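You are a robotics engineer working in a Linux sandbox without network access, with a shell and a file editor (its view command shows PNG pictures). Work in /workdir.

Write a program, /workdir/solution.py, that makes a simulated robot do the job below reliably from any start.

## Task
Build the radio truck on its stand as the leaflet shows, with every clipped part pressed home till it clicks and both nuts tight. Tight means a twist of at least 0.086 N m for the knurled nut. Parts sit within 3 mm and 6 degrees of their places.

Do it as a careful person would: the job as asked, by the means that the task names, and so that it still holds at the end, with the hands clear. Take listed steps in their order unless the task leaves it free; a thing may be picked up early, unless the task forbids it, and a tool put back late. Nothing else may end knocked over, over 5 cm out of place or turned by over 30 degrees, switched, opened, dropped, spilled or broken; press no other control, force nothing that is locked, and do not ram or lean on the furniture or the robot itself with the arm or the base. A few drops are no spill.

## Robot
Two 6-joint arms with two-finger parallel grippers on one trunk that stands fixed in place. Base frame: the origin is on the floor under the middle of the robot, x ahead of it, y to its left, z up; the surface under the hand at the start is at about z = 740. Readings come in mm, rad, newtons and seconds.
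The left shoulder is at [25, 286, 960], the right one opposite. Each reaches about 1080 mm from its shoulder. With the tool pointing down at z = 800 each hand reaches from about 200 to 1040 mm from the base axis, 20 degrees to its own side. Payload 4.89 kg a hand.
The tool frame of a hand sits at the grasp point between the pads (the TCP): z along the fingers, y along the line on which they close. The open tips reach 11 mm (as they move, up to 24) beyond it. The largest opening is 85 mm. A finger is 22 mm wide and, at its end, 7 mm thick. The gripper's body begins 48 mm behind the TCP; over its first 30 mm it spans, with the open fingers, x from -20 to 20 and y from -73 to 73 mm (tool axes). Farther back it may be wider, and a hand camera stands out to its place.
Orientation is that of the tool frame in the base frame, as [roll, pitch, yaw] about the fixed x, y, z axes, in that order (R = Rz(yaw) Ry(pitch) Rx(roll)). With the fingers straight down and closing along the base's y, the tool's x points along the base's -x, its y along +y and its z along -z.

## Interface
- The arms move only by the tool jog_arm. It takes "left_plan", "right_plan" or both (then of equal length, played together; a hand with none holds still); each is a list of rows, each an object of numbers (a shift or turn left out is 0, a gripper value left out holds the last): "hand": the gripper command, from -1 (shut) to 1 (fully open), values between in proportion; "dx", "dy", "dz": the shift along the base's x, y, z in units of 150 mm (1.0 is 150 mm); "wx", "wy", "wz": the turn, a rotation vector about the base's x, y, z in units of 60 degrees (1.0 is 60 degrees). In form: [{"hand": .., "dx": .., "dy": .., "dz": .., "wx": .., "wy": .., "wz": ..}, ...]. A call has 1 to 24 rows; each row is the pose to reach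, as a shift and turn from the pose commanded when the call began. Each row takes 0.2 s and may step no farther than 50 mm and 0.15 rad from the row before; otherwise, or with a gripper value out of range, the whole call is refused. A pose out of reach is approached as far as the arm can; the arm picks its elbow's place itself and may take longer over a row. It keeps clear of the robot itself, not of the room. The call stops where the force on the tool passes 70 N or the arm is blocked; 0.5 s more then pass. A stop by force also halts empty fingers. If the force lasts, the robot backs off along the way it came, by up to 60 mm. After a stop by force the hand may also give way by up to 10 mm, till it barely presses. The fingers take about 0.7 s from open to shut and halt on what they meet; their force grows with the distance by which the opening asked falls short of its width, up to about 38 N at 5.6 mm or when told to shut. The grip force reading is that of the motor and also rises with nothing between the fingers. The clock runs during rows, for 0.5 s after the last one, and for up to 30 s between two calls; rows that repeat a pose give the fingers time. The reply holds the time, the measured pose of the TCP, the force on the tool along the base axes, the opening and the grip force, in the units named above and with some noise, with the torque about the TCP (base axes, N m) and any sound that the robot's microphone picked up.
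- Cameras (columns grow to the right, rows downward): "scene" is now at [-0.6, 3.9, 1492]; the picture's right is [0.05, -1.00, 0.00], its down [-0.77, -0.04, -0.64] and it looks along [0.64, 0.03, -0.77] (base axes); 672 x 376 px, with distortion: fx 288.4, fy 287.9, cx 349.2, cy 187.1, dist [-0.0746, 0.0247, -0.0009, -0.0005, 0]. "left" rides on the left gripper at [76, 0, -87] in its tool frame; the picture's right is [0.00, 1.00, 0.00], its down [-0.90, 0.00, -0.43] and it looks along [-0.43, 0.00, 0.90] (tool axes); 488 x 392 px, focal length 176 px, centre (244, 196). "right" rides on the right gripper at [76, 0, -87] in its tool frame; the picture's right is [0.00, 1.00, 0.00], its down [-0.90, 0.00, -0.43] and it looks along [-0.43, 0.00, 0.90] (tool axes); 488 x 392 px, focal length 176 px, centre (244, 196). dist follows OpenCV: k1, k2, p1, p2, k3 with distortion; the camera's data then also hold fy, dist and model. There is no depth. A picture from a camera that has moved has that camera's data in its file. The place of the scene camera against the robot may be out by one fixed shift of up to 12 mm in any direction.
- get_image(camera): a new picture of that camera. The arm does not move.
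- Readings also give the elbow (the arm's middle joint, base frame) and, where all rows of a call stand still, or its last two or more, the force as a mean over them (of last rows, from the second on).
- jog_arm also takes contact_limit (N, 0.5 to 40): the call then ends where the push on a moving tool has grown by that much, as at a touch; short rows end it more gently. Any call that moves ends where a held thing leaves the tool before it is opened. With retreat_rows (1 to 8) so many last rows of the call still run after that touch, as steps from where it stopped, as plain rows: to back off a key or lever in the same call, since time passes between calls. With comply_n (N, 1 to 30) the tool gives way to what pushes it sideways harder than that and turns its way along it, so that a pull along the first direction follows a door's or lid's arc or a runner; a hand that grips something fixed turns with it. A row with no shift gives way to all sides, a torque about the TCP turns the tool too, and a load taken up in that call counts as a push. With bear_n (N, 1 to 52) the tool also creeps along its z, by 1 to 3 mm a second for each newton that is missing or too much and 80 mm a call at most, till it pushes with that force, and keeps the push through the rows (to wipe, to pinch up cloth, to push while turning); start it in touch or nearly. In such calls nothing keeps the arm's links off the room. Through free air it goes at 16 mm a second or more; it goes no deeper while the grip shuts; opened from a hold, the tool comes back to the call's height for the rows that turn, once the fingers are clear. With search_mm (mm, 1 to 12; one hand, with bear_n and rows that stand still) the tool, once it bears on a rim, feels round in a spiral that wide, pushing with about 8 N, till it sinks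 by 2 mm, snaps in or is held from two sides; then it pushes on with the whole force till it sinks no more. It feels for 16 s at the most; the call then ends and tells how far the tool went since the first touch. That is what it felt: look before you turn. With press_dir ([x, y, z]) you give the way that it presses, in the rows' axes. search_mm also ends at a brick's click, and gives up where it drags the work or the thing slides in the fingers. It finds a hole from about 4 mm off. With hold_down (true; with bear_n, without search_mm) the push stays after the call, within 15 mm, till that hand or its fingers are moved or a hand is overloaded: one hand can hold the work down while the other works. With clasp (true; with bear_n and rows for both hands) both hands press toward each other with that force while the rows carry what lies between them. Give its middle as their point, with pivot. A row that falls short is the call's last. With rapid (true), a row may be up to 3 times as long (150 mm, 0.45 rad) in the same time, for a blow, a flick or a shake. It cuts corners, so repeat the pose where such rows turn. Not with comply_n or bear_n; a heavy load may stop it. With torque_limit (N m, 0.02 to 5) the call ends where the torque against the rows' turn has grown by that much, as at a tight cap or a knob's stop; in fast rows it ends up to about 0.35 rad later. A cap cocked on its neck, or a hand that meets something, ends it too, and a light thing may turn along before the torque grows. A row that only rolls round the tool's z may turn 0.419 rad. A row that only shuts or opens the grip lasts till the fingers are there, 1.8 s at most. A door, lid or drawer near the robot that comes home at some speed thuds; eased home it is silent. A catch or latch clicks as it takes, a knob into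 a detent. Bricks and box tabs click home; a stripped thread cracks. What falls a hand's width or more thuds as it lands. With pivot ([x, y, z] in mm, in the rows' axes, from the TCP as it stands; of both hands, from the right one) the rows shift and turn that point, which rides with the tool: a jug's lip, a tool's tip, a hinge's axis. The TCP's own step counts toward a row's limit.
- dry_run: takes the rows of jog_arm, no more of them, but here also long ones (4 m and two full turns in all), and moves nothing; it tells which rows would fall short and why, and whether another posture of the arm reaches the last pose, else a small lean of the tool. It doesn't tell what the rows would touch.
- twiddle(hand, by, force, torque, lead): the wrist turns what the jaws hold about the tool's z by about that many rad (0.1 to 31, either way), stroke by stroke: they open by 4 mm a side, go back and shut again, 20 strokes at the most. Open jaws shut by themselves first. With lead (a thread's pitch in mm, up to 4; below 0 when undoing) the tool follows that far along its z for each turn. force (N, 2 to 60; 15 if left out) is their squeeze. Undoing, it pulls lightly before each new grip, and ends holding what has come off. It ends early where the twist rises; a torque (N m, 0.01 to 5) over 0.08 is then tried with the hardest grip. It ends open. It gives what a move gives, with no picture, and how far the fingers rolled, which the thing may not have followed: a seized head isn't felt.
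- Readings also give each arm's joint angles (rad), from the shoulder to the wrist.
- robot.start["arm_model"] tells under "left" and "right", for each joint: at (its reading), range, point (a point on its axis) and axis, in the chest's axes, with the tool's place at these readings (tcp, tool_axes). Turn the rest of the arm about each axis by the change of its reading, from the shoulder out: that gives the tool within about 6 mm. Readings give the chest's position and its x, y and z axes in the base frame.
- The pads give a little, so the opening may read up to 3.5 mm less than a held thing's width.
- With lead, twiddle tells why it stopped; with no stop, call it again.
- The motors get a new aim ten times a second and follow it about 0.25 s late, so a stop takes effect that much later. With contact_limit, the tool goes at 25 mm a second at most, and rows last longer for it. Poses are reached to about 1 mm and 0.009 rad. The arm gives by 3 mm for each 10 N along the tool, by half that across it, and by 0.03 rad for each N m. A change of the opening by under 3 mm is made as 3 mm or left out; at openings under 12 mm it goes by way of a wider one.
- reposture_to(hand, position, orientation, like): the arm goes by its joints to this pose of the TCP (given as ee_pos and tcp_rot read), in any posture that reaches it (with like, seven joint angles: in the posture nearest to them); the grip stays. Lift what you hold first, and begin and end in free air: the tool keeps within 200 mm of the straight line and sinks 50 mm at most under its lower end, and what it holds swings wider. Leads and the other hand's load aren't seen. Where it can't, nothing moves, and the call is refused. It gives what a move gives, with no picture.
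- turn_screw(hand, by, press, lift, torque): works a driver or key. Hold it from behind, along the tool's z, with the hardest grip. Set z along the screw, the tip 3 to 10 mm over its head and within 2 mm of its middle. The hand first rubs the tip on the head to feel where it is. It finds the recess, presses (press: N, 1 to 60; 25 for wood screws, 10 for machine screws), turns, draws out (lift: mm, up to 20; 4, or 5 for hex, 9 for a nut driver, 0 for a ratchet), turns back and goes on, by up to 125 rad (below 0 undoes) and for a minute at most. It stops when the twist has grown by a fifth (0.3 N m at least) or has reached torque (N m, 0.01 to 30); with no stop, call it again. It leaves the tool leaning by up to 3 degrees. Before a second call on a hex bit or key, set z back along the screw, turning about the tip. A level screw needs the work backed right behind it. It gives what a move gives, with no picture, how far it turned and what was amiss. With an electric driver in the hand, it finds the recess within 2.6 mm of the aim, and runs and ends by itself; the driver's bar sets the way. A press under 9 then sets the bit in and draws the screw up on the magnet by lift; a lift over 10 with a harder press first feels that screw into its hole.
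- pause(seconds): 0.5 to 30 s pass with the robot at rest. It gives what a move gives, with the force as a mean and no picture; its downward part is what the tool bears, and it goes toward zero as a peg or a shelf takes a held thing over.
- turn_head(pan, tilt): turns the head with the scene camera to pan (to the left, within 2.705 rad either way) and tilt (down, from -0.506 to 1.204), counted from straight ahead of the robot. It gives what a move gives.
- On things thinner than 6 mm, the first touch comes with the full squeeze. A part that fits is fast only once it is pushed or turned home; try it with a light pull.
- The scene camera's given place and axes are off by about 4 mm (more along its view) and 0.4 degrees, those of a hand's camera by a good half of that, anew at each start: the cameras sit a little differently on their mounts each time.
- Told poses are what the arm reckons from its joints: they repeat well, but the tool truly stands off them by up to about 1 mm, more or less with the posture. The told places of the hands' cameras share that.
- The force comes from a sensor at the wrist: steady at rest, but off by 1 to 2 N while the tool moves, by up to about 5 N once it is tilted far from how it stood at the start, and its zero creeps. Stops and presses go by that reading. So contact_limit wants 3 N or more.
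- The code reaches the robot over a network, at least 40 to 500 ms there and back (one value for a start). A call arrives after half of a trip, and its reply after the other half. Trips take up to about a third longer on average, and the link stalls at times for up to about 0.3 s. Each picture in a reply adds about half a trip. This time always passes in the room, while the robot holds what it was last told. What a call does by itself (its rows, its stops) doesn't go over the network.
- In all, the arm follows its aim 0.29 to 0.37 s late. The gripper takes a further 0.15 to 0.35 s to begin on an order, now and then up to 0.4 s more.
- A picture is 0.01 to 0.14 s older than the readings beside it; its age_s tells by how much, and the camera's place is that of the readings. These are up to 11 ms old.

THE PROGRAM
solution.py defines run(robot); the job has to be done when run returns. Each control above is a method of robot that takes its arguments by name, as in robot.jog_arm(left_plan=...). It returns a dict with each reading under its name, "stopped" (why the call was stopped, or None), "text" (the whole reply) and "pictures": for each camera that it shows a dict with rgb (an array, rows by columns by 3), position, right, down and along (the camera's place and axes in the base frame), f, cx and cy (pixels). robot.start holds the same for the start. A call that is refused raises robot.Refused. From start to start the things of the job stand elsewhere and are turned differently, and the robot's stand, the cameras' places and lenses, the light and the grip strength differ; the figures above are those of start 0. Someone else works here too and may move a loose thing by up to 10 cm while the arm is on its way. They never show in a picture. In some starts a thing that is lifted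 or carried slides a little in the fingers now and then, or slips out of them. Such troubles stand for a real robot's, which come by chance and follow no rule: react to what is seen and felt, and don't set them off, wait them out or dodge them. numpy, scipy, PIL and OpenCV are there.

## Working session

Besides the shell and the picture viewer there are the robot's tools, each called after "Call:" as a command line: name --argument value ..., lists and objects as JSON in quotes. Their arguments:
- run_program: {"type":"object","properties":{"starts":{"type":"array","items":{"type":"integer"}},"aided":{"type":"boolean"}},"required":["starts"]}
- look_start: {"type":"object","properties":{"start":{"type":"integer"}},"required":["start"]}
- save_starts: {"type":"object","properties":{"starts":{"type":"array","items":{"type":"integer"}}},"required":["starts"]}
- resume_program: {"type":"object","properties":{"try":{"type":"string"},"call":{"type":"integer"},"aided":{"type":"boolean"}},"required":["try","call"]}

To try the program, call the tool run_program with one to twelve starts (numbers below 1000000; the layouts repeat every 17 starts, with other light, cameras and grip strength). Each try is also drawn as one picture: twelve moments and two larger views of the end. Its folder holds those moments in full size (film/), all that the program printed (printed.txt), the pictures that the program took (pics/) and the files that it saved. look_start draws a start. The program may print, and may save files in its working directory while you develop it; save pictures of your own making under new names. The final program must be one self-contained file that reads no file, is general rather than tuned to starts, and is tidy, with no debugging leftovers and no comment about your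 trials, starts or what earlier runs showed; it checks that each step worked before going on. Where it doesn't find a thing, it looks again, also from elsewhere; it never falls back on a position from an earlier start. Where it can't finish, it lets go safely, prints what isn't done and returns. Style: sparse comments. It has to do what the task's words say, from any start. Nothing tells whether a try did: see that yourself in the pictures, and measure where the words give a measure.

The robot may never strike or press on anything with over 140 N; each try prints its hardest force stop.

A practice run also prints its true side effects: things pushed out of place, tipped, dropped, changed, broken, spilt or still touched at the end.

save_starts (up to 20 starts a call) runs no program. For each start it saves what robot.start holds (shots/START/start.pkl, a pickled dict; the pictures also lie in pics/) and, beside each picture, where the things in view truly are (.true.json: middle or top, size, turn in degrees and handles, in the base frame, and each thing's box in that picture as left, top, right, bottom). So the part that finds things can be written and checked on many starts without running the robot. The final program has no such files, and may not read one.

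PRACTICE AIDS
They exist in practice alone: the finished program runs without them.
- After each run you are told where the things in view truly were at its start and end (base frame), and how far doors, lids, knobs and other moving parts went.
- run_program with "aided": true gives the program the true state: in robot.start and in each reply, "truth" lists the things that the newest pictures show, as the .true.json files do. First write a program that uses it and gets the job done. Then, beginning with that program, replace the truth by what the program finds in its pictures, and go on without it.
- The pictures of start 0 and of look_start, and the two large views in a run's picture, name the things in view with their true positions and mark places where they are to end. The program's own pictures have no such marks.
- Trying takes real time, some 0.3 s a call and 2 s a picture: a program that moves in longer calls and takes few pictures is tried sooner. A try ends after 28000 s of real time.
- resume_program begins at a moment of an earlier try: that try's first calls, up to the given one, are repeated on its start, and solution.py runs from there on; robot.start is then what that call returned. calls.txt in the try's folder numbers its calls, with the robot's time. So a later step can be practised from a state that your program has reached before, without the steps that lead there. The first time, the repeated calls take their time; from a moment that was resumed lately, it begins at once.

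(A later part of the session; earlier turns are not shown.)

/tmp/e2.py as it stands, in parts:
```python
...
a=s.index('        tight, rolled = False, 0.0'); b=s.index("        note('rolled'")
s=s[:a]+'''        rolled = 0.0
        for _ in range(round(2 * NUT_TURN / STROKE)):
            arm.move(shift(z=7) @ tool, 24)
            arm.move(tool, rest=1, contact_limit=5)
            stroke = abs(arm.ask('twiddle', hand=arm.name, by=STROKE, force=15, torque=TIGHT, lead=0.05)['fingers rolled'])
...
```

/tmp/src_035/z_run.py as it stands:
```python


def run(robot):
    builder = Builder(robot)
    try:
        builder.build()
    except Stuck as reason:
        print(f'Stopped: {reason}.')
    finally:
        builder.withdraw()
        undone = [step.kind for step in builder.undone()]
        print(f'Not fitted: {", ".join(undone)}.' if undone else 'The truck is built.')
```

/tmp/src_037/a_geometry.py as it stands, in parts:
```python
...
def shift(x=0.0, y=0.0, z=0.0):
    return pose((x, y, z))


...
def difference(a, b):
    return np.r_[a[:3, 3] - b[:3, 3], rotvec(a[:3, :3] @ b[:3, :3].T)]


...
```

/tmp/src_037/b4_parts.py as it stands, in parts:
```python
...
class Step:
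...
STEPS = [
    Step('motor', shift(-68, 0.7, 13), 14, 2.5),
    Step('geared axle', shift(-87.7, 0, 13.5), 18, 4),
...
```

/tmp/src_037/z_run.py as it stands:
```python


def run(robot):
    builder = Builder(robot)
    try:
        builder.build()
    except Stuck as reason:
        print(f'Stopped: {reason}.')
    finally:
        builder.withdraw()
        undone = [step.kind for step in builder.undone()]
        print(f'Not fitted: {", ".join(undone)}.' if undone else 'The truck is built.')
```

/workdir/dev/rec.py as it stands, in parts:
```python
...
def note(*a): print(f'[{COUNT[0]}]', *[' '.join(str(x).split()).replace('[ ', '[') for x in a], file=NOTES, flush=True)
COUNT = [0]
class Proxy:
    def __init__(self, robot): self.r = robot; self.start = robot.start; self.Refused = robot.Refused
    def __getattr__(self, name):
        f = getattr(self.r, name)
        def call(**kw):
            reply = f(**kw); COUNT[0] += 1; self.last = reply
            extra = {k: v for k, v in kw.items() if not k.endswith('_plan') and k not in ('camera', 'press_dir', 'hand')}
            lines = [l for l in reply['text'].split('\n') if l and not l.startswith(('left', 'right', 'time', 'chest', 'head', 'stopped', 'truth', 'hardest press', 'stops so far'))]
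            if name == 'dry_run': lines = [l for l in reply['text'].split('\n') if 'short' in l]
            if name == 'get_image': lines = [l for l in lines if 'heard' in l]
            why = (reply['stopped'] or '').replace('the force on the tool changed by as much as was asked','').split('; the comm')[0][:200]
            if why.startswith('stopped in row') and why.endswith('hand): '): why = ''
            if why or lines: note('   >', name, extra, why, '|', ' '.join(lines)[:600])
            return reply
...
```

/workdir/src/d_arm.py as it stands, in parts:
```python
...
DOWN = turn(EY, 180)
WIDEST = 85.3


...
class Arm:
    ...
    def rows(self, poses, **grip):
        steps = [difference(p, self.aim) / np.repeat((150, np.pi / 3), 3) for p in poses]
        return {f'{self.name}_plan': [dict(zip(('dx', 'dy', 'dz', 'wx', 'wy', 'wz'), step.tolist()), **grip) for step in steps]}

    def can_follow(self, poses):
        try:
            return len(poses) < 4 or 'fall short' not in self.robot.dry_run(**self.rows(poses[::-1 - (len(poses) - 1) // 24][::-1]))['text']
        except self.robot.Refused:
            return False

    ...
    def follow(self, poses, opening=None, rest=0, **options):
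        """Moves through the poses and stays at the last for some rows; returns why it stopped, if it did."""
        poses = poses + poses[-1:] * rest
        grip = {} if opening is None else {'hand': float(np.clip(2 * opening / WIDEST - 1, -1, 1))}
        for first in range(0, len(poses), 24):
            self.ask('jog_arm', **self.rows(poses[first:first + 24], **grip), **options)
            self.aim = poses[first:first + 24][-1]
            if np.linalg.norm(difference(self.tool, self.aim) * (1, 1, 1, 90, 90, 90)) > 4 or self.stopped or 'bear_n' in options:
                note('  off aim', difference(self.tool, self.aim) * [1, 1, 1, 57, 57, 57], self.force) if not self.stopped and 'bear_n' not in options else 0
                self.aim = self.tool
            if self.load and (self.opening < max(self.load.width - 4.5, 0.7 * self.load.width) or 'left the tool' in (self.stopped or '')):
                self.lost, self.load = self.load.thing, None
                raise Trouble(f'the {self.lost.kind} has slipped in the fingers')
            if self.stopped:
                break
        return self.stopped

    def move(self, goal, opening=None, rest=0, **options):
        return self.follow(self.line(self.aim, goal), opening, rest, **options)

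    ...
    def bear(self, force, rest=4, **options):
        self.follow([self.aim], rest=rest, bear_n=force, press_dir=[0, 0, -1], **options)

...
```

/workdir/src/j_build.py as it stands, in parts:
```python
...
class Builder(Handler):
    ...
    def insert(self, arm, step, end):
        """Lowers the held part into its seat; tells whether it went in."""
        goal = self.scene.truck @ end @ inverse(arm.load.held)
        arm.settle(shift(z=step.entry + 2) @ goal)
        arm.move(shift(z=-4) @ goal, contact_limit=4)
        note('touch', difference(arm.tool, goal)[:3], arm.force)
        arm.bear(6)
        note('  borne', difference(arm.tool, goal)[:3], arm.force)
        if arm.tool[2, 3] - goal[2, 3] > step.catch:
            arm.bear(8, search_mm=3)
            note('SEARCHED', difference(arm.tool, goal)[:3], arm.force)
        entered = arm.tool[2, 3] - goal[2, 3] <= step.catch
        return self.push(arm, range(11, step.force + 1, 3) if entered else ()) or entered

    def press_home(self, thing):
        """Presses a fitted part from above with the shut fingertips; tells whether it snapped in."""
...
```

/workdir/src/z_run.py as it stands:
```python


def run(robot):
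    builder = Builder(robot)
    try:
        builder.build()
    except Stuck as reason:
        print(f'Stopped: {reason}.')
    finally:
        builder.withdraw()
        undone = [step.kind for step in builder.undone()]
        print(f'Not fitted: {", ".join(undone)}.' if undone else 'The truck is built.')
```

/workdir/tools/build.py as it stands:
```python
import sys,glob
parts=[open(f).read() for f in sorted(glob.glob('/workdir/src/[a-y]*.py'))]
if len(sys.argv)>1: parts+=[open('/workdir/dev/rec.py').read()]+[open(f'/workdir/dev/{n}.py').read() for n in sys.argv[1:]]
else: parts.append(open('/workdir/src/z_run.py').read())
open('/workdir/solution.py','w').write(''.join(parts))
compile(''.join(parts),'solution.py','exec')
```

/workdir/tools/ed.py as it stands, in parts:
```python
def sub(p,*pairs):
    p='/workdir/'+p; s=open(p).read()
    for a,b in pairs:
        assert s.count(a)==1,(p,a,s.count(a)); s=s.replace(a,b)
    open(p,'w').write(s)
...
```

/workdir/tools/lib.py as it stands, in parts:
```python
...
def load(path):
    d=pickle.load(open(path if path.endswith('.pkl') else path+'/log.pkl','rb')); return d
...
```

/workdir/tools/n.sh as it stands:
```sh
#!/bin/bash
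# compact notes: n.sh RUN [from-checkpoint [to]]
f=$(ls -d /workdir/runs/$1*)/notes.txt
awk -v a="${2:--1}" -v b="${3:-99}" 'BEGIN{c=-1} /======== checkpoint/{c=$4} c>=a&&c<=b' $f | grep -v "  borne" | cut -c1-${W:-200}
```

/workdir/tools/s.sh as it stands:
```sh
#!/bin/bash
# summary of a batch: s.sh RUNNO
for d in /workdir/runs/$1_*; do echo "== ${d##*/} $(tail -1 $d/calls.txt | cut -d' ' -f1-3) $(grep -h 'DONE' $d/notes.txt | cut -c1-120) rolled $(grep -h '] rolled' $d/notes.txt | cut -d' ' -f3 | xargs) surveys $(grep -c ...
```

```bash
cd /workdir; cp -r src /tmp/src_038; PYTHONPATH=tools python - <<'E'
from ed import sub
sub('src/d_arm.py',
("""        steps = [difference(p, self.aim) / np.repeat((150, np.pi / 3), 3) for p in poses]
        return""", """        \"\"\"The poses as the rows of a plan; a turn goes on past the half without jumping round.\"\"\"
        steps = np.array([difference(p, self.aim) for p in poses])
        for last, turned in itertools.pairwise(steps[:, 3:]):
            if last @ turned < -4:
                turned *= 1 - 2 * np.pi / np.linalg.norm(turned)
        steps /= np.repeat((150, np.pi / 3), 3)
        return"""),
("range(0, len(poses), 24):", "range(0, len(poses), ROWS):"),
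("self.rows(poses[first:first + 24], **grip)", "self.rows(poses[first:first + ROWS], **grip)"),
("self.aim = poses[first:first + 24][-1]", "self.aim = poses[first:first + ROWS][-1]"),
("(len(poses) - 1) // 24]", "(len(poses) - 1) // ROWS]"),
("WIDEST = 85.3\n", "WIDEST, ROWS = 85.3, 22\n"))
sub('src/j_build.py',
("""        arm.move(shift(z=-4) @ goal, contact_limit=4)
        note('touch', difference(arm.tool, goal)[:3], arm.force)
        arm.bear(6)
        note('  borne', difference(arm.tool, goal)[:3], arm.force)
        if arm.tool[2, 3] - goal[2, 3] > step.catch:
""", """        arm.bear(6)
        note('touch', difference(arm.tool, goal)[:3], arm.force)
        if arm.tool[2, 3] - goal[2, 3] > step.catch and 'snap' not in self.sounds:
"""))
sub('src/b4_parts.py', ("Step('motor', shift(-68, 0.7, 13), 14, 2.5),", "Step('motor', shift(-68, 0.7, 13), 14, 3.5, 23),"))
sub('dev/rec.py', ("            if name == 'dry_run': lines = [l for l in reply['text'].split('\\n') if 'short' in l]", "            if name == 'dry_run': lines = [l for l in reply['text'].split('\\n') if 'short' in l]"))
E
cat > dev/press.py <<'E'
_secure = Builder.secure
def secure(self, step, trust):
    if not step.force and step.kind != 'nut':
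        self.sounds.discard('snap')
        note('PRESS TEST', step.kind, self.press_home(self.scene.fitted[step]))
    return _secure(self, step, trust)
Builder.secure = secure
E
python tools/build.py full press
```

```text
(no output)
```

Call:
run_program --starts '[120,124]' --aided true

```text
start 120: the program ran to its end; ended at 2477 s after 1161 calls; force stops 0; side effects: none; picture: runs/042_start120/film.png
truly, at the start (base frame, mm): geared axle middle [725.0, 215.0, 784.0], turned -90.0 degrees; plain axle middle [815.0, 314.0, 778.0], turned 109.0 degrees; battery pack middle [461.0, 206.0, 749.0], turned -16.0 degrees; battery strap middle [735.0, -126.0, 760.0], turned -53.0 degrees; truck body middle [816.0, -341.0, 783.0], turned 136.0 degrees; truck motor middle [531.0, 364.0, 766.0], turned -42.0 degrees; axle keeper middle [469.0, -25.0, 752.0], turned -46.0 degrees; axle keeper middle [597.0, 427.0, 759.0], turned -164.0 degrees; steering servo middle [466.0, 277.0, 746.0], turned -147.0 degrees; receiver middle [545.0, 16.0, 762.0], turned -95.0 degrees; knurled nut middle [458.0, 156.0, 746.0], turned 66.0 degrees; knurled nut middle [672.0, -309.0, 760.0], turned 179.0 degrees; bumper middle [487.0, -257.0, 748.0], turned 3.0 degrees; bumper middle [541.0, -409.0, 762.0], turned 6.0 degrees; post stopper middle [560.0, 107.0, 761.0], turned 151.0 degrees; post stopper middle [675.0, 132.0, 761.0], turned -37.0 degrees
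truly, at the end (base frame, mm): geared axle middle [634.0, 78.0, 794.0], turned -90.0 degrees; plain axle middle [633.0, -95.0, 794.0], turned 90.0 degrees; truck body middle [634.0, -10.0, 831.0], turned -90.0 degrees; bumper middle [633.0, -139.0, 789.0], turned 90.0 degrees; bumper middle [634.0, 119.0, 789.0], turned 90.0 degrees; post stopper middle [633.0, -114.0, 832.0], turned 145.0 degrees; spoiler middle [634.0, 66.0, 842.0], turned -90.0 degrees; lamp bar middle [634.0, -14.0, 861.0], turned -91.0 degrees; aerial tube middle [660.0, -76.0, 888.0], turned -59.0 degrees
undone []

start 124: the program ran to its end; ended at 2297 s after 961 calls; force stops 0; side effects: none; picture: runs/042_start124/film.png
truly, at the start (base frame, mm): geared axle middle [566.0, 264.0, 778.0], turned -86.0 degrees; plain axle middle [844.0, 534.0, 778.0], turned -1.0 degrees; battery pack middle [636.0, 511.0, 763.0], turned -175.0 degrees; battery strap middle [843.0, 246.0, 760.0], turned 97.0 degrees; truck body middle [872.0, -266.0, 784.0], turned -118.0 degrees; truck motor middle [788.0, 355.0, 766.0], turned 99.0 degrees; axle keeper middle [592.0, 359.0, 759.0], turned -68.0 degrees; axle keeper middle [749.0, 562.0, 752.0], turned -97.0 degrees; steering servo middle [614.0, 457.0, 760.0], turned 167.0 degrees; receiver middle [795.0, 254.0, 762.0], turned 14.0 degrees; knurled nut middle [538.0, 37.0, 746.0], turned 131.0 degrees; knurled nut middle [674.0, 155.0, 760.0], turned -128.0 degrees; bumper middle [636.0, 88.0, 762.0], turned -148.0 degrees; bumper middle [612.0, -297.0, 762.0], turned -13.0 degrees; post stopper middle [841.0, -44.0, 761.0], turned -176.0 degrees; post stopper middle [811.0, -15.0, 761.0], turned -13.0 degrees
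truly, at the end (base frame, mm): geared axle middle [733.0, 178.0, 794.0], turned -90.0 degrees; plain axle middle [734.0, 5.0, 794.0], turned -89.0 degrees; battery pack middle [733.0, 98.0, 790.0], turned 90.0 degrees; battery strap middle [733.0, 98.0, 806.0], turned 90.0 degrees; truck body middle [734.0, 90.0, 831.0], turned -90.0 degrees; axle keeper middle [734.0, 178.0, 809.0], turned 90.0 degrees; receiver middle [749.0, 35.0, 789.0], turned -90.0 degrees; knurled nut middle [734.0, 137.0, 809.0], turned 154.0 degrees; bumper middle [733.0, -39.0, 789.0], turned -90.0 degrees; bumper middle [734.0, 219.0, 789.0], turned -90.0 degrees; spoiler middle [734.0, 166.0, 842.0], turned -90.0 degrees; lamp bar middle [734.0, 86.0, 861.0], turned -90.0 degrees; aerial tube middle [761.0, 24.0, 888.0], turned -151.0 degrees
undone []
```

```bash
cd /workdir; tools/s.sh 042; for r in 042_start120 042_start124; do echo == $r; grep -E "checkpoint|touch|heard|PRESS|SEARCHED|fingertips" runs/$r/notes.txt | sed 's/^\[[0-9]*\] *//; s/======== checkpoint/\n/; s/> jog_arm//' | tr '\n' '|' | sed 's/| \([0-9]\+ [a-z]\)/\n\1/g' | cut -c1-260; done; tools/n.sh 042_start120 0 0 | tail -8; grep "  borne" runs/042_start120/notes.txt | head -12
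```

```text
== 042_start120 1161 2477.2 s [1161] DONE [] cpu 227 rolled 37.8 37.8 surveys 2
[424] !! TROUBLE the receiver has been moved
[1101] off aim [-0.3 0.4 -4.1 0.1 0.1 0.1] [0.5 0. -1.8]
== 042_start124 961 2296.6 s [961] DONE [] cpu 188 rolled 37.8 37.7 surveys 1
== 042_start120

0 motor cpu 58|touch [-0.1 0.2 3.8] [-0.1 -0.2 -0.4]| {'bear_n': 8, 'search_mm': 3}  | the left tool went since the first touch: [-0.7, 0.4, -0.6]|SEARCHED [-0.6 0.6 0.6] [7.6 1.4 5.3]| {'contact_limit': 4}  | heard: snap|fingertips [-0.3 -0.8 -0.5] [1.3 -1.2 
1 geared axle cpu 65|touch [-0.3 0.5 9. ] [0. -0.1 -0.2]| {'bear_n': 8, 'search_mm': 3}  | the left tool went since the first touch: [-2.4, 3.2, -1.8]|SEARCHED [-2. 3.8 -0.7] [-1.4 -2.4 7.7]|fingertips [-0.6 0.4 -1.1] [0.3 -0.4 0.6]|PRESS TEST geared axle Fals
2 plain axle cpu 88|touch [-0.3 0. 7.8] [-0.4 -0.2 0. ]| {'bear_n': 8, 'search_mm': 3}  | the left tool went since the first touch: [-1.0, 0.1, -0.4]|SEARCHED [-1.2 0.4 0.5] [0.7 3.1 8.4]|fingertips [0.6 -0.9 -1. ] [-0.6 -0.5 1.1]|PRESS TEST plain axle False|
3 keeper cpu 96|touch [0.2 -0.4 5.1] [-0.6 0.5 1. ]| {'bear_n': 8, 'search_mm': 3} stopped in row 5 (right hand): it sank and bears again, or is held from two sides | the right tool went since the first touch: [-0.2, 1.7, 0.0]|SEARCHED [0.4 1.4 0.6] [0.1 -1.1 
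4 keeper cpu 103|touch [-0.5 -0.5 2.4] [-0.5 -0.5 -0.1]| {'bear_n': 17}  | heard: snap|
5 receiver cpu 108|touch [0.4 0.5 0.3] [-1.8 -0.7 7.6]| {'bear_n': 17}  | heard: snap|
6 servo cpu 153|touch [-0.2 -0.1 0.4] [-1.4 -0.6 2.7]| {'bear_n': 17}  | heard: snap|
7 battery cpu 167|touch [-0.6 -0.3 -0.8] [-0.5 -0.3 2.3]|fingertips [-0.2 0.5 -1. ] [0.1 -0.7 1.4]|PRESS TEST battery False|
8 strap cpu 171|touch [0.2 -0.4 4.1] [-0.4 0.4 -0.7]| {'bear_n': 8, 'search_mm': 3}  | the right tool went since the first touch: [-0.7, 0.2, -0.1]|SEARCHED [-0.3 -0.2 -1.2] [0.6 -0.1 -0.4]|fingertips [-0.1 0.1 -0.4] [-0.4 0.3 1.6]|PRESS TEST strap False|
9 nut cpu 175|touch [-0.5 0.6 -0.5] [0.9 0.3 1.5]|
10 nut cpu 186|touch [0.2 0.3 -0.1] [-0.4 -0.1 2.5]|
11 bumper cpu 191|touch [0.1 0.5 3.9] [0.6 2.8 -0.7]| {'bear_n': 14}  | heard: snap|
12 bumper cpu 195|touch [-0.1 0.4 4.8] [0.3 0.6 -0.5]| {'bear_n': 8, 'search_mm': 3} stopped in row 5 (right hand): it sank and bears again, or is held from two sides | the right tool went since the first touch: [-2.9, 0.8, 0.1]|SEARCHED [-2.9 1. 0.5] [2.8 0.9
13 body cpu 197|touch [-0.2 -0.4 18.8] [1.2 0.8 -1. ]| {'bear_n': 8, 'search_mm': 3} stopped in row 5 (right hand): it sank and bears again, or is held from two sides | the right tool went since the first touch: [-0.4, -1.0, 0.0]|SEARCHED [-0.4 -1. -0.3] [2.1 
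14 stopper cpu 204|touch [-0.3 -0.1 2.5] [0.2 -0.2 -0.2]|fingertips [-0.6 -0.5 1. ] [0.6 1.1 0.7]| {'bear_n': 24}  | heard: snap|
15 stopper cpu 208|touch [0.3 -0.3 0.8] [0. -0.1 2.4]|fingertips [0.6 0. 0.8] [-0.2 -0.6 0.9]| {'bear_n': 24}  | heard: snap|
16 aerial cpu 214|touch [-0.4 0.3 4.1] [0. -1.7 -0.3]| {'bear_n': 14}  | heard: snap|
17 lamp bar cpu 219|touch [0.7 0.2 0.9] [-1.9 -1.4 9.8]| {'bear_n': 14}  | heard: snap|
18 spoiler cpu 223|touch [-0.4 0.4 0.6] [-1.3 -0.7 4.8]| {'bear_n': 20}  | heard: snap|
== 042_start124

0 motor cpu 57|touch [0.1 -0.1 4.3] [0.6 0.3 0.1]| {'bear_n': 8, 'search_mm': 3}  | the left tool went since the first touch: [0.5, 0.9, -0.6]|SEARCHED [0.9 0.9 -0.3] [-2.5 5.7 9.5]| {'bear_n': 20}  | heard: snap|
1 geared axle cpu 63|touch [0.4 0.7 11.1] [0.3 1.2 -0.4]| {'bear_n': 8, 'search_mm': 3}  | the left tool went since the first touch: [-3.7, 3.9, -2.4]|SEARCHED [-3.1 4.3 -2. ] [2.8 3.2 7.5]|fingertips [0.8 0.2 -0.8] [0.1 -0.2 0.6]|PRESS TEST geared axle False|
2 plain axle cpu 71|touch [0.4 0.3 10. ] [0.2 0.4 0. ]| {'bear_n': 8, 'search_mm': 3}  | the left tool went since the first touch: [-1.9, -0.3, -1.1]|SEARCHED [-1.1 -0.3 -1.1] [-5.6 1.5 7.2]|fingertips [0.6 0.5 -0.8] [0.5 0. 1.2]|PRESS TEST plain axle False|
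3 keeper cpu 85|touch [0. 0.1 3. ] [0.6 0.5 1. ]| {'bear_n': 17}  | heard: snap|
4 keeper cpu 89|touch [0.2 -0.1 3.2] [0.3 0.2 0.6]| {'bear_n': 17}  | heard: snap|
5 receiver cpu 92|touch [0.1 -0.4 0.9] [-0.5 0.3 7.1]| {'bear_n': 17}  | heard: snap|
6 servo cpu 101|touch [-0. 0.1 0.5] [-0.3 0.2 7. ]| {'bear_n': 20}  | heard: snap|
7 battery cpu 116|touch [-0.1 -0.4 -0.3] [0.5 -0.4 -0.1]|fingertips [0.2 0.1 -0.8] [0.9 -0.1 1.4]|PRESS TEST battery False|
8 strap cpu 120|touch [0.3 0.1 6.3] [1.3 -0.3 0. ]| {'bear_n': 8, 'search_mm': 3} stopped in row 5 (left hand): it sank and bears again, or is held from two sides | the left tool went since the first touch: [-3.1, 0.3, -0.2]|SEARCHED [-2.2 0.1 -0.8] [1.8 -0.5 
9 nut cpu 124|touch [-0.3 0.3 0.2] [-0.5 -1.1 4.5]|
10 nut cpu 130|touch [-0.2 0.1 -0.7] [0. 0.9 1.2]|
11 bumper cpu 134|touch [0.7 0.1 8.9] [0.4 -0.5 3.2]| {'bear_n': 8, 'search_mm': 3} stopped in row 5 (left hand): it sank and bears again, or is held from two sides | the left tool went since the first touch: [0.0, -0.4, -8.1]|SEARCHED [0.5 -1. 0.2] [0.9 -0.1 
12 bumper cpu 142|touch [-0. -0. 4.6] [-0.3 0.7 0.4]| {'bear_n': 8, 'search_mm': 3} stopped in row 5 (right hand): it sank and bears again, or is held from two sides | the right tool went since the first touch: [0.9, 1.5, 0.2]|SEARCHED [1.5 1.5 0.2] [-1.3 -0.9
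13 body cpu 146|touch [-0.7 0.2 19.7] [0.1 0.3 -0.3]| {'bear_n': 8, 'search_mm': 3} stopped in row 5 (right hand): it sank and bears again, or is held from two sides | the right tool went since the first touch: [-0.7, -1.0, 0.0]|SEARCHED [-1.1 -0.9 -0.3] [1.1 
14 stopper cpu 153|touch [0.1 -0.1 4. ] [-0.6 0.2 0.2]|fingertips [-0.2 0.6 0.7] [0.4 0.2 2.3]| {'bear_n': 24}  | heard: snap|
15 stopper cpu 167|touch [0.3 -0. 1.7] [-1.1 1.4 5.2]|fingertips [-0.2 0.5 1.2] [-0.6 0.9 0.8]| {'bear_n': 24}  | heard: snap|
16 aerial cpu 173|touch [-0. -0. 5.9] [-2.6 -0.3 0.7]| {'bear_n': 17}  | heard: snap|
17 lamp bar cpu 178|touch [0.6 0.3 1.4] [-0.9 -0.8 5.6]| {'bear_n': 17}  | heard: snap|
18 spoiler cpu 183|touch [-0.1 0.6 8.9] [-0.8 -0.8 6.9]| {'bear_n': 8, 'search_mm': 3} stopped in row 5 (right hand): it sank and bears again, or is held from two sides | the right tool went since the first touch: [2.3, 0.5, -7.2]|SEARCHED [2.2 0.9 1.7] [-0.3 
[122] SEARCHED [-0.6 0.6 0.6] [7.6 1.4 5.3]
[123] borne 11 [-63.7 0.1 30.3] [-178.5 -1. 179.5] [6.1 3. 9.9]
[124] borne 14 [-63.6 0.1 30.2] [-178.5 -1. 179.5] [4.6 3.9 14.4]
[125] borne 17 [-63.7 -0. 30.2] [-178.6 -0.8 179.8] [4.9 3.9 17. ]
[126] borne 20 [-63.5 -0. 30.2] [-178.6 -1. 179.7] [4.2 3.7 18.8]
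[127] borne 23 [-63.4 -0. 30.2] [-178.6 -1. 179.7] [3.7 4.4 21. ]
[134] > jog_arm {'contact_limit': 4}  | heard: snap
[134] fingertips [-0.3 -0.8 -0.5] [1.3 -1.2 1.9]
```

```bash
cd /workdir; grep "PRESS TEST" runs/042*/notes.txt; W=190 tools/n.sh 038_start124 9 11 | grep -v dry_run | head -70; python - <<'E'
import pickle
d=pickle.load(open('/workdir/runs/038_start124/log.pkl','rb'))
for i,e in enumerate(d['log']):
    if i>125: print(i,e['call'],[(t['name'][:8],t['centre']) for t in e['truth'] if t['name'] in('plain axle','geared axle','axle keeper','receiver','battery pack')])
E
```

```text
runs/042_start120/notes.txt:[249] PRESS TEST geared axle False
runs/042_start120/notes.txt:[326] PRESS TEST plain axle False
runs/042_start120/notes.txt:[673] PRESS TEST battery False
runs/042_start120/notes.txt:[716] PRESS TEST strap False
runs/042_start120/notes.txt:[994] PRESS TEST body False
runs/042_start124/notes.txt:[180] PRESS TEST geared axle False
runs/042_start124/notes.txt:[258] PRESS TEST plain axle False
runs/042_start124/notes.txt:[457] PRESS TEST battery False
runs/042_start124/notes.txt:[497] PRESS TEST strap False
runs/042_start124/notes.txt:[787] PRESS TEST body False
[697] ======== checkpoint 9 nut cpu 234
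[706] examine nut [133, 134, 135] [53.2 -195.6 -34.5] [0. 0. -93.7] s0.69 m0.64 moved 1.8
[706] -- mount nut right [0. 0. 23.5] [180. 0. 0.] 15.6 1.9
[709] hover 136 [0.3 0.3 -0. 0. -0. -0. ] s0.71 l31 [0.7 0. ]
[712] gripped 15.6 15.6 [0.2 0. -0.7] [0.1 0.3 0. ]
[716] held 137 nut [-0.2 0. 0. 0.1 0.8 -0. ] s0.54 l25 [-0.5 0. ] first 0.00
[716] truck [-0.2 -0.2 0. 0. -0. -0. ] s0.60 l1123
[718] touch [0. 0.2 -0.3] [0.5 1. 0.4]
[719] borne [0. 0.2 -0.3] [-0.9 -0.1 5.8]
[726] > twiddle {'by': 2.6, 'force': 15, 'torque': 0.125, 'lead': 0.05}  | fingers rolled: 2.601 strokes: 2
[730] > twiddle {'by': 2.6, 'force': 15, 'torque': 0.125, 'lead': 0.05}  | fingers rolled: 2.601 strokes: 2
[734] > twiddle {'by': 2.6, 'force': 15, 'torque': 0.125, 'lead': 0.05}  | fingers rolled: 2.601 strokes: 2
[738] > twiddle {'by': 2.6, 'force': 15, 'torque': 0.125, 'lead': 0.05}  | fingers rolled: 2.601 strokes: 2
[742] > twiddle {'by': 2.6, 'force': 15, 'torque': 0.125, 'lead': 0.05}  | fingers rolled: 2.601 strokes: 2
[746] > twiddle {'by': 2.6, 'force': 15, 'torque': 0.125, 'lead': 0.05}  | fingers rolled: 2.601 strokes: 2
[750] > twiddle {'by': 2.6, 'force': 15, 'torque': 0.125, 'lead': 0.05}  | fingers rolled: 2.601 strokes: 2
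[754] > twiddle {'by': 2.6, 'force': 15, 'torque': 0.125, 'lead': 0.05}  | fingers rolled: 2.601 strokes: 2
[758] > twiddle {'by': 2.6, 'force': 15, 'torque': 0.125, 'lead': 0.05}  | fingers rolled: 2.601 strokes: 2
[762] > twiddle {'by': 2.6, 'force': 15, 'torque': 0.125, 'lead': 0.05}  | fingers rolled: 2.601 strokes: 2
[766] > twiddle {'by': 2.6, 'force': 15, 'torque': 0.125, 'lead': 0.05}  | fingers rolled: 2.601 strokes: 2
[770] > twiddle {'by': 2.6, 'force': 15, 'torque': 0.125, 'lead': 0.05}  | fingers rolled: 2.601 strokes: 2
[774] > twiddle {'by': 2.6, 'force': 15, 'torque': 0.125, 'lead': 0.05}  | fingers rolled: 2.601 strokes: 2
[778] > twiddle {'by': 2.6, 'force': 15, 'torque': 0.125, 'lead': 0.05}  | fingers rolled: 2.601 strokes: 2
[782] > twiddle {'by': 2.6, 'force': 15, 'torque': 0.125, 'lead': 0.05} the twist at the wrist rose to the torque asked for | fingers rolled: 1.78 strokes: 3
[782] twiddled 1.78 [-47.2 1. 50.6] [-179.7 -0. -58.6] 24.8 [0.1 0.6 -0.1]
[786] > twiddle {'by': 2.6, 'force': 15, 'torque': 0.125, 'lead': 0.05} the twist at the wrist rose to the torque asked for | fingers rolled: 0.017 strokes: 2
[786] twiddled 0.017 [-47.3 0.1 51. ] [179.9 -0.1 -21.9] 24.8 [-0.4 0.4 -0.3]
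[787] rolled 38.2
[788] ======== checkpoint 10 nut cpu 239
[799] examine nut [138, 139, 140] [-60. -186.1 -34.5] [-0. -0. -93.9] s0.66 m0.72 moved 0.1
[799] -- mount nut left [0. 0. 23.5] [180. 0. 180.] 15.6 1.8
[802] hover 141 [0.3 0.1 -0. 0. -0. -0. ] s0.69 l33 [0.8 0. ]
[805] gripped 15.6 15.6 [0.1 0. -0.8] [0.8 0.3 1. ]
[809] held 142 nut [-0.4 -0. 0.4 -0. 0.3 0. ] s0.52 l25 [0.1 0. ] first 0.00
[809] truck [0.3 -0.3 -0. -0. -0. 0.7] s0.61 l995
[811] touch [-0.1 -0.1 4.9] [1. 0.4 -0.4]
[812] borne [-0.2 -0.3 1. ] [-0.3 0.9 6.8]
[827] !! TROUBLE the left arm has no clear way
[840] !! TROUBLE the left arm has no clear way
[852] !! TROUBLE the left arm has no clear way
[864] !! TROUBLE the left arm has no clear way
[876] !! TROUBLE the left arm has no clear way
[888] !! TROUBLE the left arm has no clear way
[900] !! TROUBLE the left arm has no clear way
[912] !! TROUBLE the left arm has no clear way
[924] !! TROUBLE the left arm has no clear way
[936] !! TROUBLE the left arm has no clear way
[948] !! TROUBLE the left arm has no clear way
[960] !! TROUBLE the left arm has no clear way
[972] !! TROUBLE the left arm has no clear way
[984] !! TROUBLE the left arm has no clear way
[996] !! TROUBLE the left arm has no clear way
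[1008] !! TROUBLE the left arm has no clear way
[1020] !! TROUBLE the left arm has no clear way
[1032] !! TROUBLE the left arm has no clear way
[1044] !! TROUBLE the left arm has no clear way
[1056] !! TROUBLE the left arm has no clear way
[1068] !! TROUBLE the left arm has no clear way
[1080] !! TROUBLE the left arm has no clear way
[1092] !! TROUBLE the left arm has no clear way
[1092] !! END Traceback (most recent call last): File "solution.py", line 2069, in go try: k.build() ~~~~~~~^^ File "solution.py", line 1999, in build self.fit(step) ~~~~~~~~^^^^^^ File "sol
[1094] DONE ['nut', 'bumper', 'bumper', 'body', 'stopper', 'stopper', 'aerial', 'lamp bar', 'spoiler'] cpu 284
126 652 [('geared a', [734.0, 178.0, 794.0]), ('plain ax', [733.0, 5.0, 794.0]), ('battery ', [733.0, 98.0, 790.0]), ('axle kee', [733.0, 5.0, 809.0]), ('axle kee', [733.0, 178.0, 809.0]), ('receiver', [748.0, 35.0, 789.0])]
127 659 [('geared a', [734.0, 178.0, 794.0]), ('plain ax', [733.0, 5.0, 794.0]), ('battery ', [733.0, 98.0, 790.0]), ('axle kee', [733.0, 5.0, 809.0]), ('axle kee', [733.0, 178.0, 809.0]), ('receiver', [748.0, 35.0, 789.0])]
128 662 [('geared a', [734.0, 178.0, 794.0]), ('plain ax', [733.0, 5.0, 794.0]), ('battery ', [733.0, 98.0, 790.0]), ('axle kee', [733.0, 5.0, 809.0]), ('axle kee', [733.0, 178.0, 809.0]), ('receiver', [748.0, 35.0, 789.0])]
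129 665 [('geared a', [734.0, 178.0, 794.0]), ('plain ax', [733.0, 5.0, 794.0]), ('battery ', [733.0, 98.0, 790.0]), ('axle kee', [733.0, 5.0, 809.0]), ('axle kee', [733.0, 178.0, 809.0]), ('receiver', [748.0, 35.0, 789.0])]
130 683 [('geared a', [734.0, 178.0, 794.0]), ('plain ax', [733.0, 5.0, 794.0]), ('battery ', [733.0, 98.0, 790.0]), ('axle kee', [733.0, 5.0, 809.0]), ('axle kee', [733.0, 178.0, 809.0]), ('receiver', [748.0, 35.0, 789.0])]
131 690 [('geared a', [734.0, 178.0, 794.0]), ('plain ax', [733.0, 5.0, 794.0]), ('battery ', [733.0, 98.0, 790.0]), ('axle kee', [733.0, 5.0, 809.0]), ('axle kee', [733.0, 178.0, 809.0]), ('receiver', [748.0, 35.0, 789.0])]
132 697 [('geared a', [734.0, 178.0, 794.0]), ('plain ax', [733.0, 5.0, 794.0]), ('battery ', [733.0, 98.0, 790.0]), ('axle kee', [733.0, 5.0, 809.0]), ('axle kee', [733.0, 178.0, 809.0]), ('receiver', [748.0, 35.0, 789.0])]
133 700 [('geared a', [734.0, 178.0, 794.0]), ('plain ax', [733.0, 5.0, 794.0]), ('battery ', [733.0, 98.0, 790.0]), ('axle kee', [733.0, 5.0, 809.0]), ('axle kee', [733.0, 178.0, 809.0]), ('receiver', [748.0, 35.0, 789.0])]
134 703 [('geared a', [734.0, 178.0, 794.0]), ('plain ax', [733.0, 5.0, 794.0]), ('battery ', [733.0, 98.0, 790.0]), ('axle kee', [733.0, 5.0, 809.0]), ('axle kee', [733.0, 178.0, 809.0]), ('receiver', [748.0, 35.0, 789.0])]
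135 706 [('geared a', [734.0, 178.0, 794.0]), ('plain ax', [733.0, 5.0, 794.0]), ('battery ', [733.0, 98.0, 790.0]), ('axle kee', [733.0, 5.0, 809.0]), ('axle kee', [733.0, 178.0, 809.0]), ('receiver', [748.0, 35.0, 789.0])]
136 709 [('geared a', [734.0, 178.0, 794.0]), ('plain ax', [733.0, 5.0, 794.0]), ('battery ', [733.0, 98.0, 790.0]), ('axle kee', [733.0, 5.0, 809.0]), ('axle kee', [733.0, 178.0, 809.0]), ('receiver', [748.0, 35.0, 789.0])]
137 716 [('geared a', [734.0, 178.0, 794.0]), ('plain ax', [733.0, 5.0, 794.0]), ('battery ', [733.0, 98.0, 790.0]), ('axle kee', [733.0, 5.0, 809.0]), ('axle kee', [733.0, 178.0, 809.0]), ('receiver', [748.0, 35.0, 789.0])]
138 793 [('geared a', [732.0, 178.0, 794.0]), ('plain ax', [735.0, 5.0, 794.0]), ('battery ', [733.0, 98.0, 790.0]), ('axle kee', [734.0, 5.0, 809.0]), ('axle kee', [732.0, 178.0, 809.0]), ('receiver', [748.0, 35.0, 789.0])]
139 796 [('geared a', [732.0, 178.0, 794.0]), ('plain ax', [735.0, 5.0, 794.0]), ('battery ', [733.0, 98.0, 790.0]), ('axle kee', [734.0, 5.0, 809.0]), ('axle kee', [732.0, 178.0, 809.0]), ('receiver', [748.0, 35.0, 789.0])]
140 799 [('geared a', [732.0, 178.0, 794.0]), ('plain ax', [735.0, 5.0, 794.0]), ('battery ', [733.0, 98.0, 790.0]), ('axle kee', [734.0, 5.0, 809.0]), ('axle kee', [732.0, 178.0, 809.0]), ('receiver', [748.0, 35.0, 789.0])]
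141 802 [('geared a', [732.0, 178.0, 794.0]), ('plain ax', [735.0, 5.0, 794.0]), ('battery ', [733.0, 98.0, 790.0]), ('axle kee', [734.0, 5.0, 809.0]), ('axle kee', [732.0, 178.0, 809.0]), ('receiver', [748.0, 35.0, 789.0])]
142 809 [('geared a', [732.0, 178.0, 794.0]), ('plain ax', [735.0, 5.0, 794.0]), ('battery ', [733.0, 98.0, 790.0]), ('axle kee', [734.0, 5.0, 809.0]), ('axle kee', [732.0, 178.0, 809.0]), ('receiver', [748.0, 35.0, 789.0])]
```

```bash
cd /workdir; ls runs/038_start124/film; sed -n 808,818p runs/038_start124/calls.txt; python -c "
import cv2; im=cv2.imread('runs/038_start124/film.png'); print(im.shape); cv2.imwrite('v/a.png', im[im.shape[0]*55//100:])"
```

```text
00_0s.png
01_60s.png
02_101s.png
03_179s.png
04_277s.png
05_400s.png
06_636s.png
07_875s.png
08_1137s.png
09_1330s.png
10_1565s.png
11_1766s.png
808 1610.2 s jog_arm
809 1610.6 s get_image
810 1612.6 s jog_arm
811 1614.0 s jog_arm
812 1616.0 s jog_arm
813 1617.9 s jog_arm
814 1619.5 s jog_arm
815 1620.8 s jog_arm
816 1621.4 s dry_run
817 1621.9 s dry_run
818 1622.3 s dry_run
(1000, 1280, 3)
```

View /workdir/v/a.png

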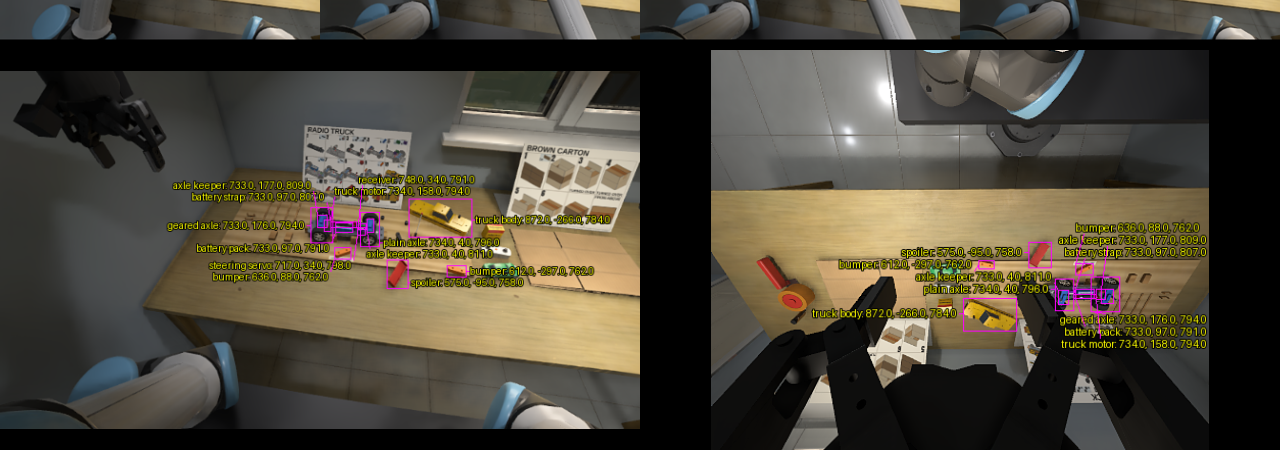

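```bash
cd /workdir; PYTHONPATH=tools python - <<'E'
from ed import sub
sub('src/j_build.py', ("""        arm.bear(6)
        note('touch'""", """        arm.bear(6, rest=6 + step.entry // 3)
        note('touch'"""))
sub('src/b4_parts.py', ("14, 3.5, 23),", "14, 3.5, 26),"))
E
W=230 tools/n.sh 038_start122 13 13 | grep -v dry_run | head -50; grep -v dry_run runs/038_start123/notes.txt | grep -B8 -A4 "off aim" | cut -c1-200; grep -B6 -A3 "off aim" runs/042_start120/notes.txt | cut -c1-200
```

```text
[711] ======== checkpoint 13 body cpu 163
[720] examine body [125, 126, 127] [305.3 109. -2.6] [-0. -0.1 -0.2] s0.53 m0.64 moved 0.3
[720] -- mount body right [0. 0. 26.] [180. 0. 0.] 56 1.5
[724] hover 128 [0. 0.3 -0.4 -0.6 -0. 0.1] s0.50 l422 [0.7 0. ]
[727] gripped 56.3 56 [0.3 0. -0. ] [0.3 -0.3 0.2]
[731] held 129 body [-0.1 -0. 0.1 0.5 -0.2 -0.3] s0.51 l336 [0.8 0.1] first 0.00
[731] truck [0.8 -0.4 0. -0. 0. 0. ] s0.39 l65
[733] touch [0.5 0.4 20.2] [0. -0.3 -0.7]
[734] borne [0.7 0.4 16.9] [-1.2 -1.6 3.4]
[735] > jog_arm {'bear_n': 8, 'search_mm': 3} stopped in row 5 (right hand): it sank and bears again, or is held from two sides | the right tool went since the first touch: [-0.7, 0.2, -4.7]
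[735] SEARCHED [-0.2 0.3 12.2] [-0.4 -1.6 0.9]
[738] held 130 body [-1.7 -0.1 3.5 0.8 -2.9 0.4] s0.40 l345 [0.7 0.1] SLID 0.12
[738] truck [-0.3 1.6 -0.1 0. -0. 0.3] s0.46 l77
[740] touch [0.4 0.5 8.6] [-0.4 -1.1 -0.1]
[741] borne [0.8 0.5 8. ] [-1.2 -0.7 6. ]
[742] > jog_arm {'bear_n': 8, 'search_mm': 3} stopped in row 5 (right hand): it sank and bears again, or is held from two sides | the right tool went since the first touch: [0.0, 0.9, -5.5]
[742] SEARCHED [0.4 1.7 2.4] [-0.3 0.1 -0.5]
[746] seated body 131 [-0.2 1.2 0.9 -1.2 6. -0.5] s0.43 l409 set()
[755] seated body 132 [0.2 -0.6 5.8 -2.7 4.5 0. ] s0.58 l1350 set()
[755] !! TAKE OFF body
[764] examine body [135, 136, 137] [0.6 0.6 50.3] [-6.6 -3.1 0. ] s0.56 m0.65 moved 6.1
[764] -- lay open body right [0. 0. 26.] [180. 0. 0.] 56 1.4
[767] hover 138 [0.3 1.1 0.1 -0.6 -0. 0.2] s0.54 l419 [0.9 0.1]
[770] gripped 56.0 56 [-0.8 -0. -0.3] [-0.8 -0.6 0.6]
[771] fast -0.4 [-0.5 -0.3 -3.7]
[783] examine body [139, 140, 141] [-0.3 0.9 50.1] [-5.8 -2.9 0.4] s0.60 m0.49 moved 1.0
[783] -- mount body left [0. 0. 26.] [180. 0. 180.] 56 1.4
[788] hover 142 [0.6 -1. 0.8 0.1 -0.1 0. ] s0.63 l383 [0.8 0.1]
[791] gripped 56.3 56 [0.6 0. -0.2] [-0.4 -0.1 1.9]
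[792] fast 1.1 [0.5 -0.4 -1.4]
[804] examine body [143, 144, 145] [0.2 1. 52. ] [-6.6 -3.2 0.2] s0.64 m0.74 moved 2.0
[804] -- mount body right [0. 0. 26.] [180. 0. 0.] 56 1.4
[809] hover 146 [0.4 1.2 -0.5 -0.4 -0.1 -0.1] s0.51 l419 [0.9 0.1]
[812] gripped 56.0 56 [-0.3 -0. 0.1] [0. 0.1 -0.3]
[816] held 147 body [-0.2 -0. 1. 1. 0.5 -0.5] s0.50 l344 [0.8 0.1] first 0.00
[816] truck [-0.4 -0.5 -0. 0. -0. -0.1] s0.60 l55
[818] touch [0.4 0.4 0.3] [-0.1 -0.5 0.7]
[819] borne [0.4 0.4 0.3] [-0.7 -1. 4.4]
[823] seated body 148 [0.3 -1.4 -0.6 0.3 0. 0.4] s0.51 l405 set()
[781] hover 174 [0.1 0. -0.1 -0. 0. -0. ] s0.78 l112 [0.8 0. ]
[784] gripped 8.1 7 [-0.4 -0. 0.3] [0. 0.6 1.3]
[789] held 175 strap [-0.4 0. 1.1 0. -1.4 0.2] s0.58 l75 [0.8 0.3] first 0.00
[789] truck [0. 0.1 0.1 0. -0. 0. ] s0.48 l835
[791] touch [0.6 0.2 12.5] [0.5 0.7 0.6]
[792] borne [0.4 0.3 5.4] [0. 0.6 1.2]
[793] > jog_arm {'bear_n': 8, 'search_mm': 3}  | the left tool went since the first touch: [-0.4, 0.1, -1.0]
[793] SEARCHED [-0.1 0.3 -0.5] [-10.2 -5.2 10.1]
[796] off aim [3. 2.6 0.5 0. -0.5 0.5] [-0.4 0.5 0.8]
[797] seated strap 176 [0.1 -0.1 -0.2 -0.5 0.2 0.3] s0.65 l89 set()
[797] ======== checkpoint 9 nut cpu 189
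[808] examine nut [177, 178, 179] [23.2 74.1 -20.7] [0. 0. -92.6] s0.67 m0.76 moved 0.9
[808] -- mount nut right [0. 0. 23.5] [180. 0. 180.] 15.6 1.9
[1092] truck [-0.1 -0.3 -0. -0. -0. -0.2] s0.51 l543
[1094] settled [0.4 1.2 -0.5 -0.1 0. -0. ] [-0.1 0.9 0.1 0.1 -0. 0. ]
[1095] touch [-0.4 0.3 4.1] [0. -1.7 -0.3]
[1096] borne 11 [63.7 31.5 86.2] [179.4 -15.2 -59.7] [-1.8 -2.5 10.7]
[1097] > jog_arm {'bear_n': 14}  | heard: snap
[1097] borne 14 [64.1 31.4 85. ] [179.5 -15.1 -59.7] [0.6 -3.1 12.7]
[1101] off aim [-0.3 0.4 -4.1 0.1 0.1 0.1] [0.5 0. -1.8]
[1101] ======== checkpoint 17 lamp bar cpu 219
[1112] examine lamp bar [197, 198, 199] [139.2 -140.7 -25.7] [-22.2 1.9 -171.1] s0.74 m0.28 moved 1.2
[1112] -- mount lamp bar right [0. 0. 20.1] [180. 0. 0.] 50 4.3
```

```bash
cd /workdir; python tools/build.py full
```

```text
(no output)
```

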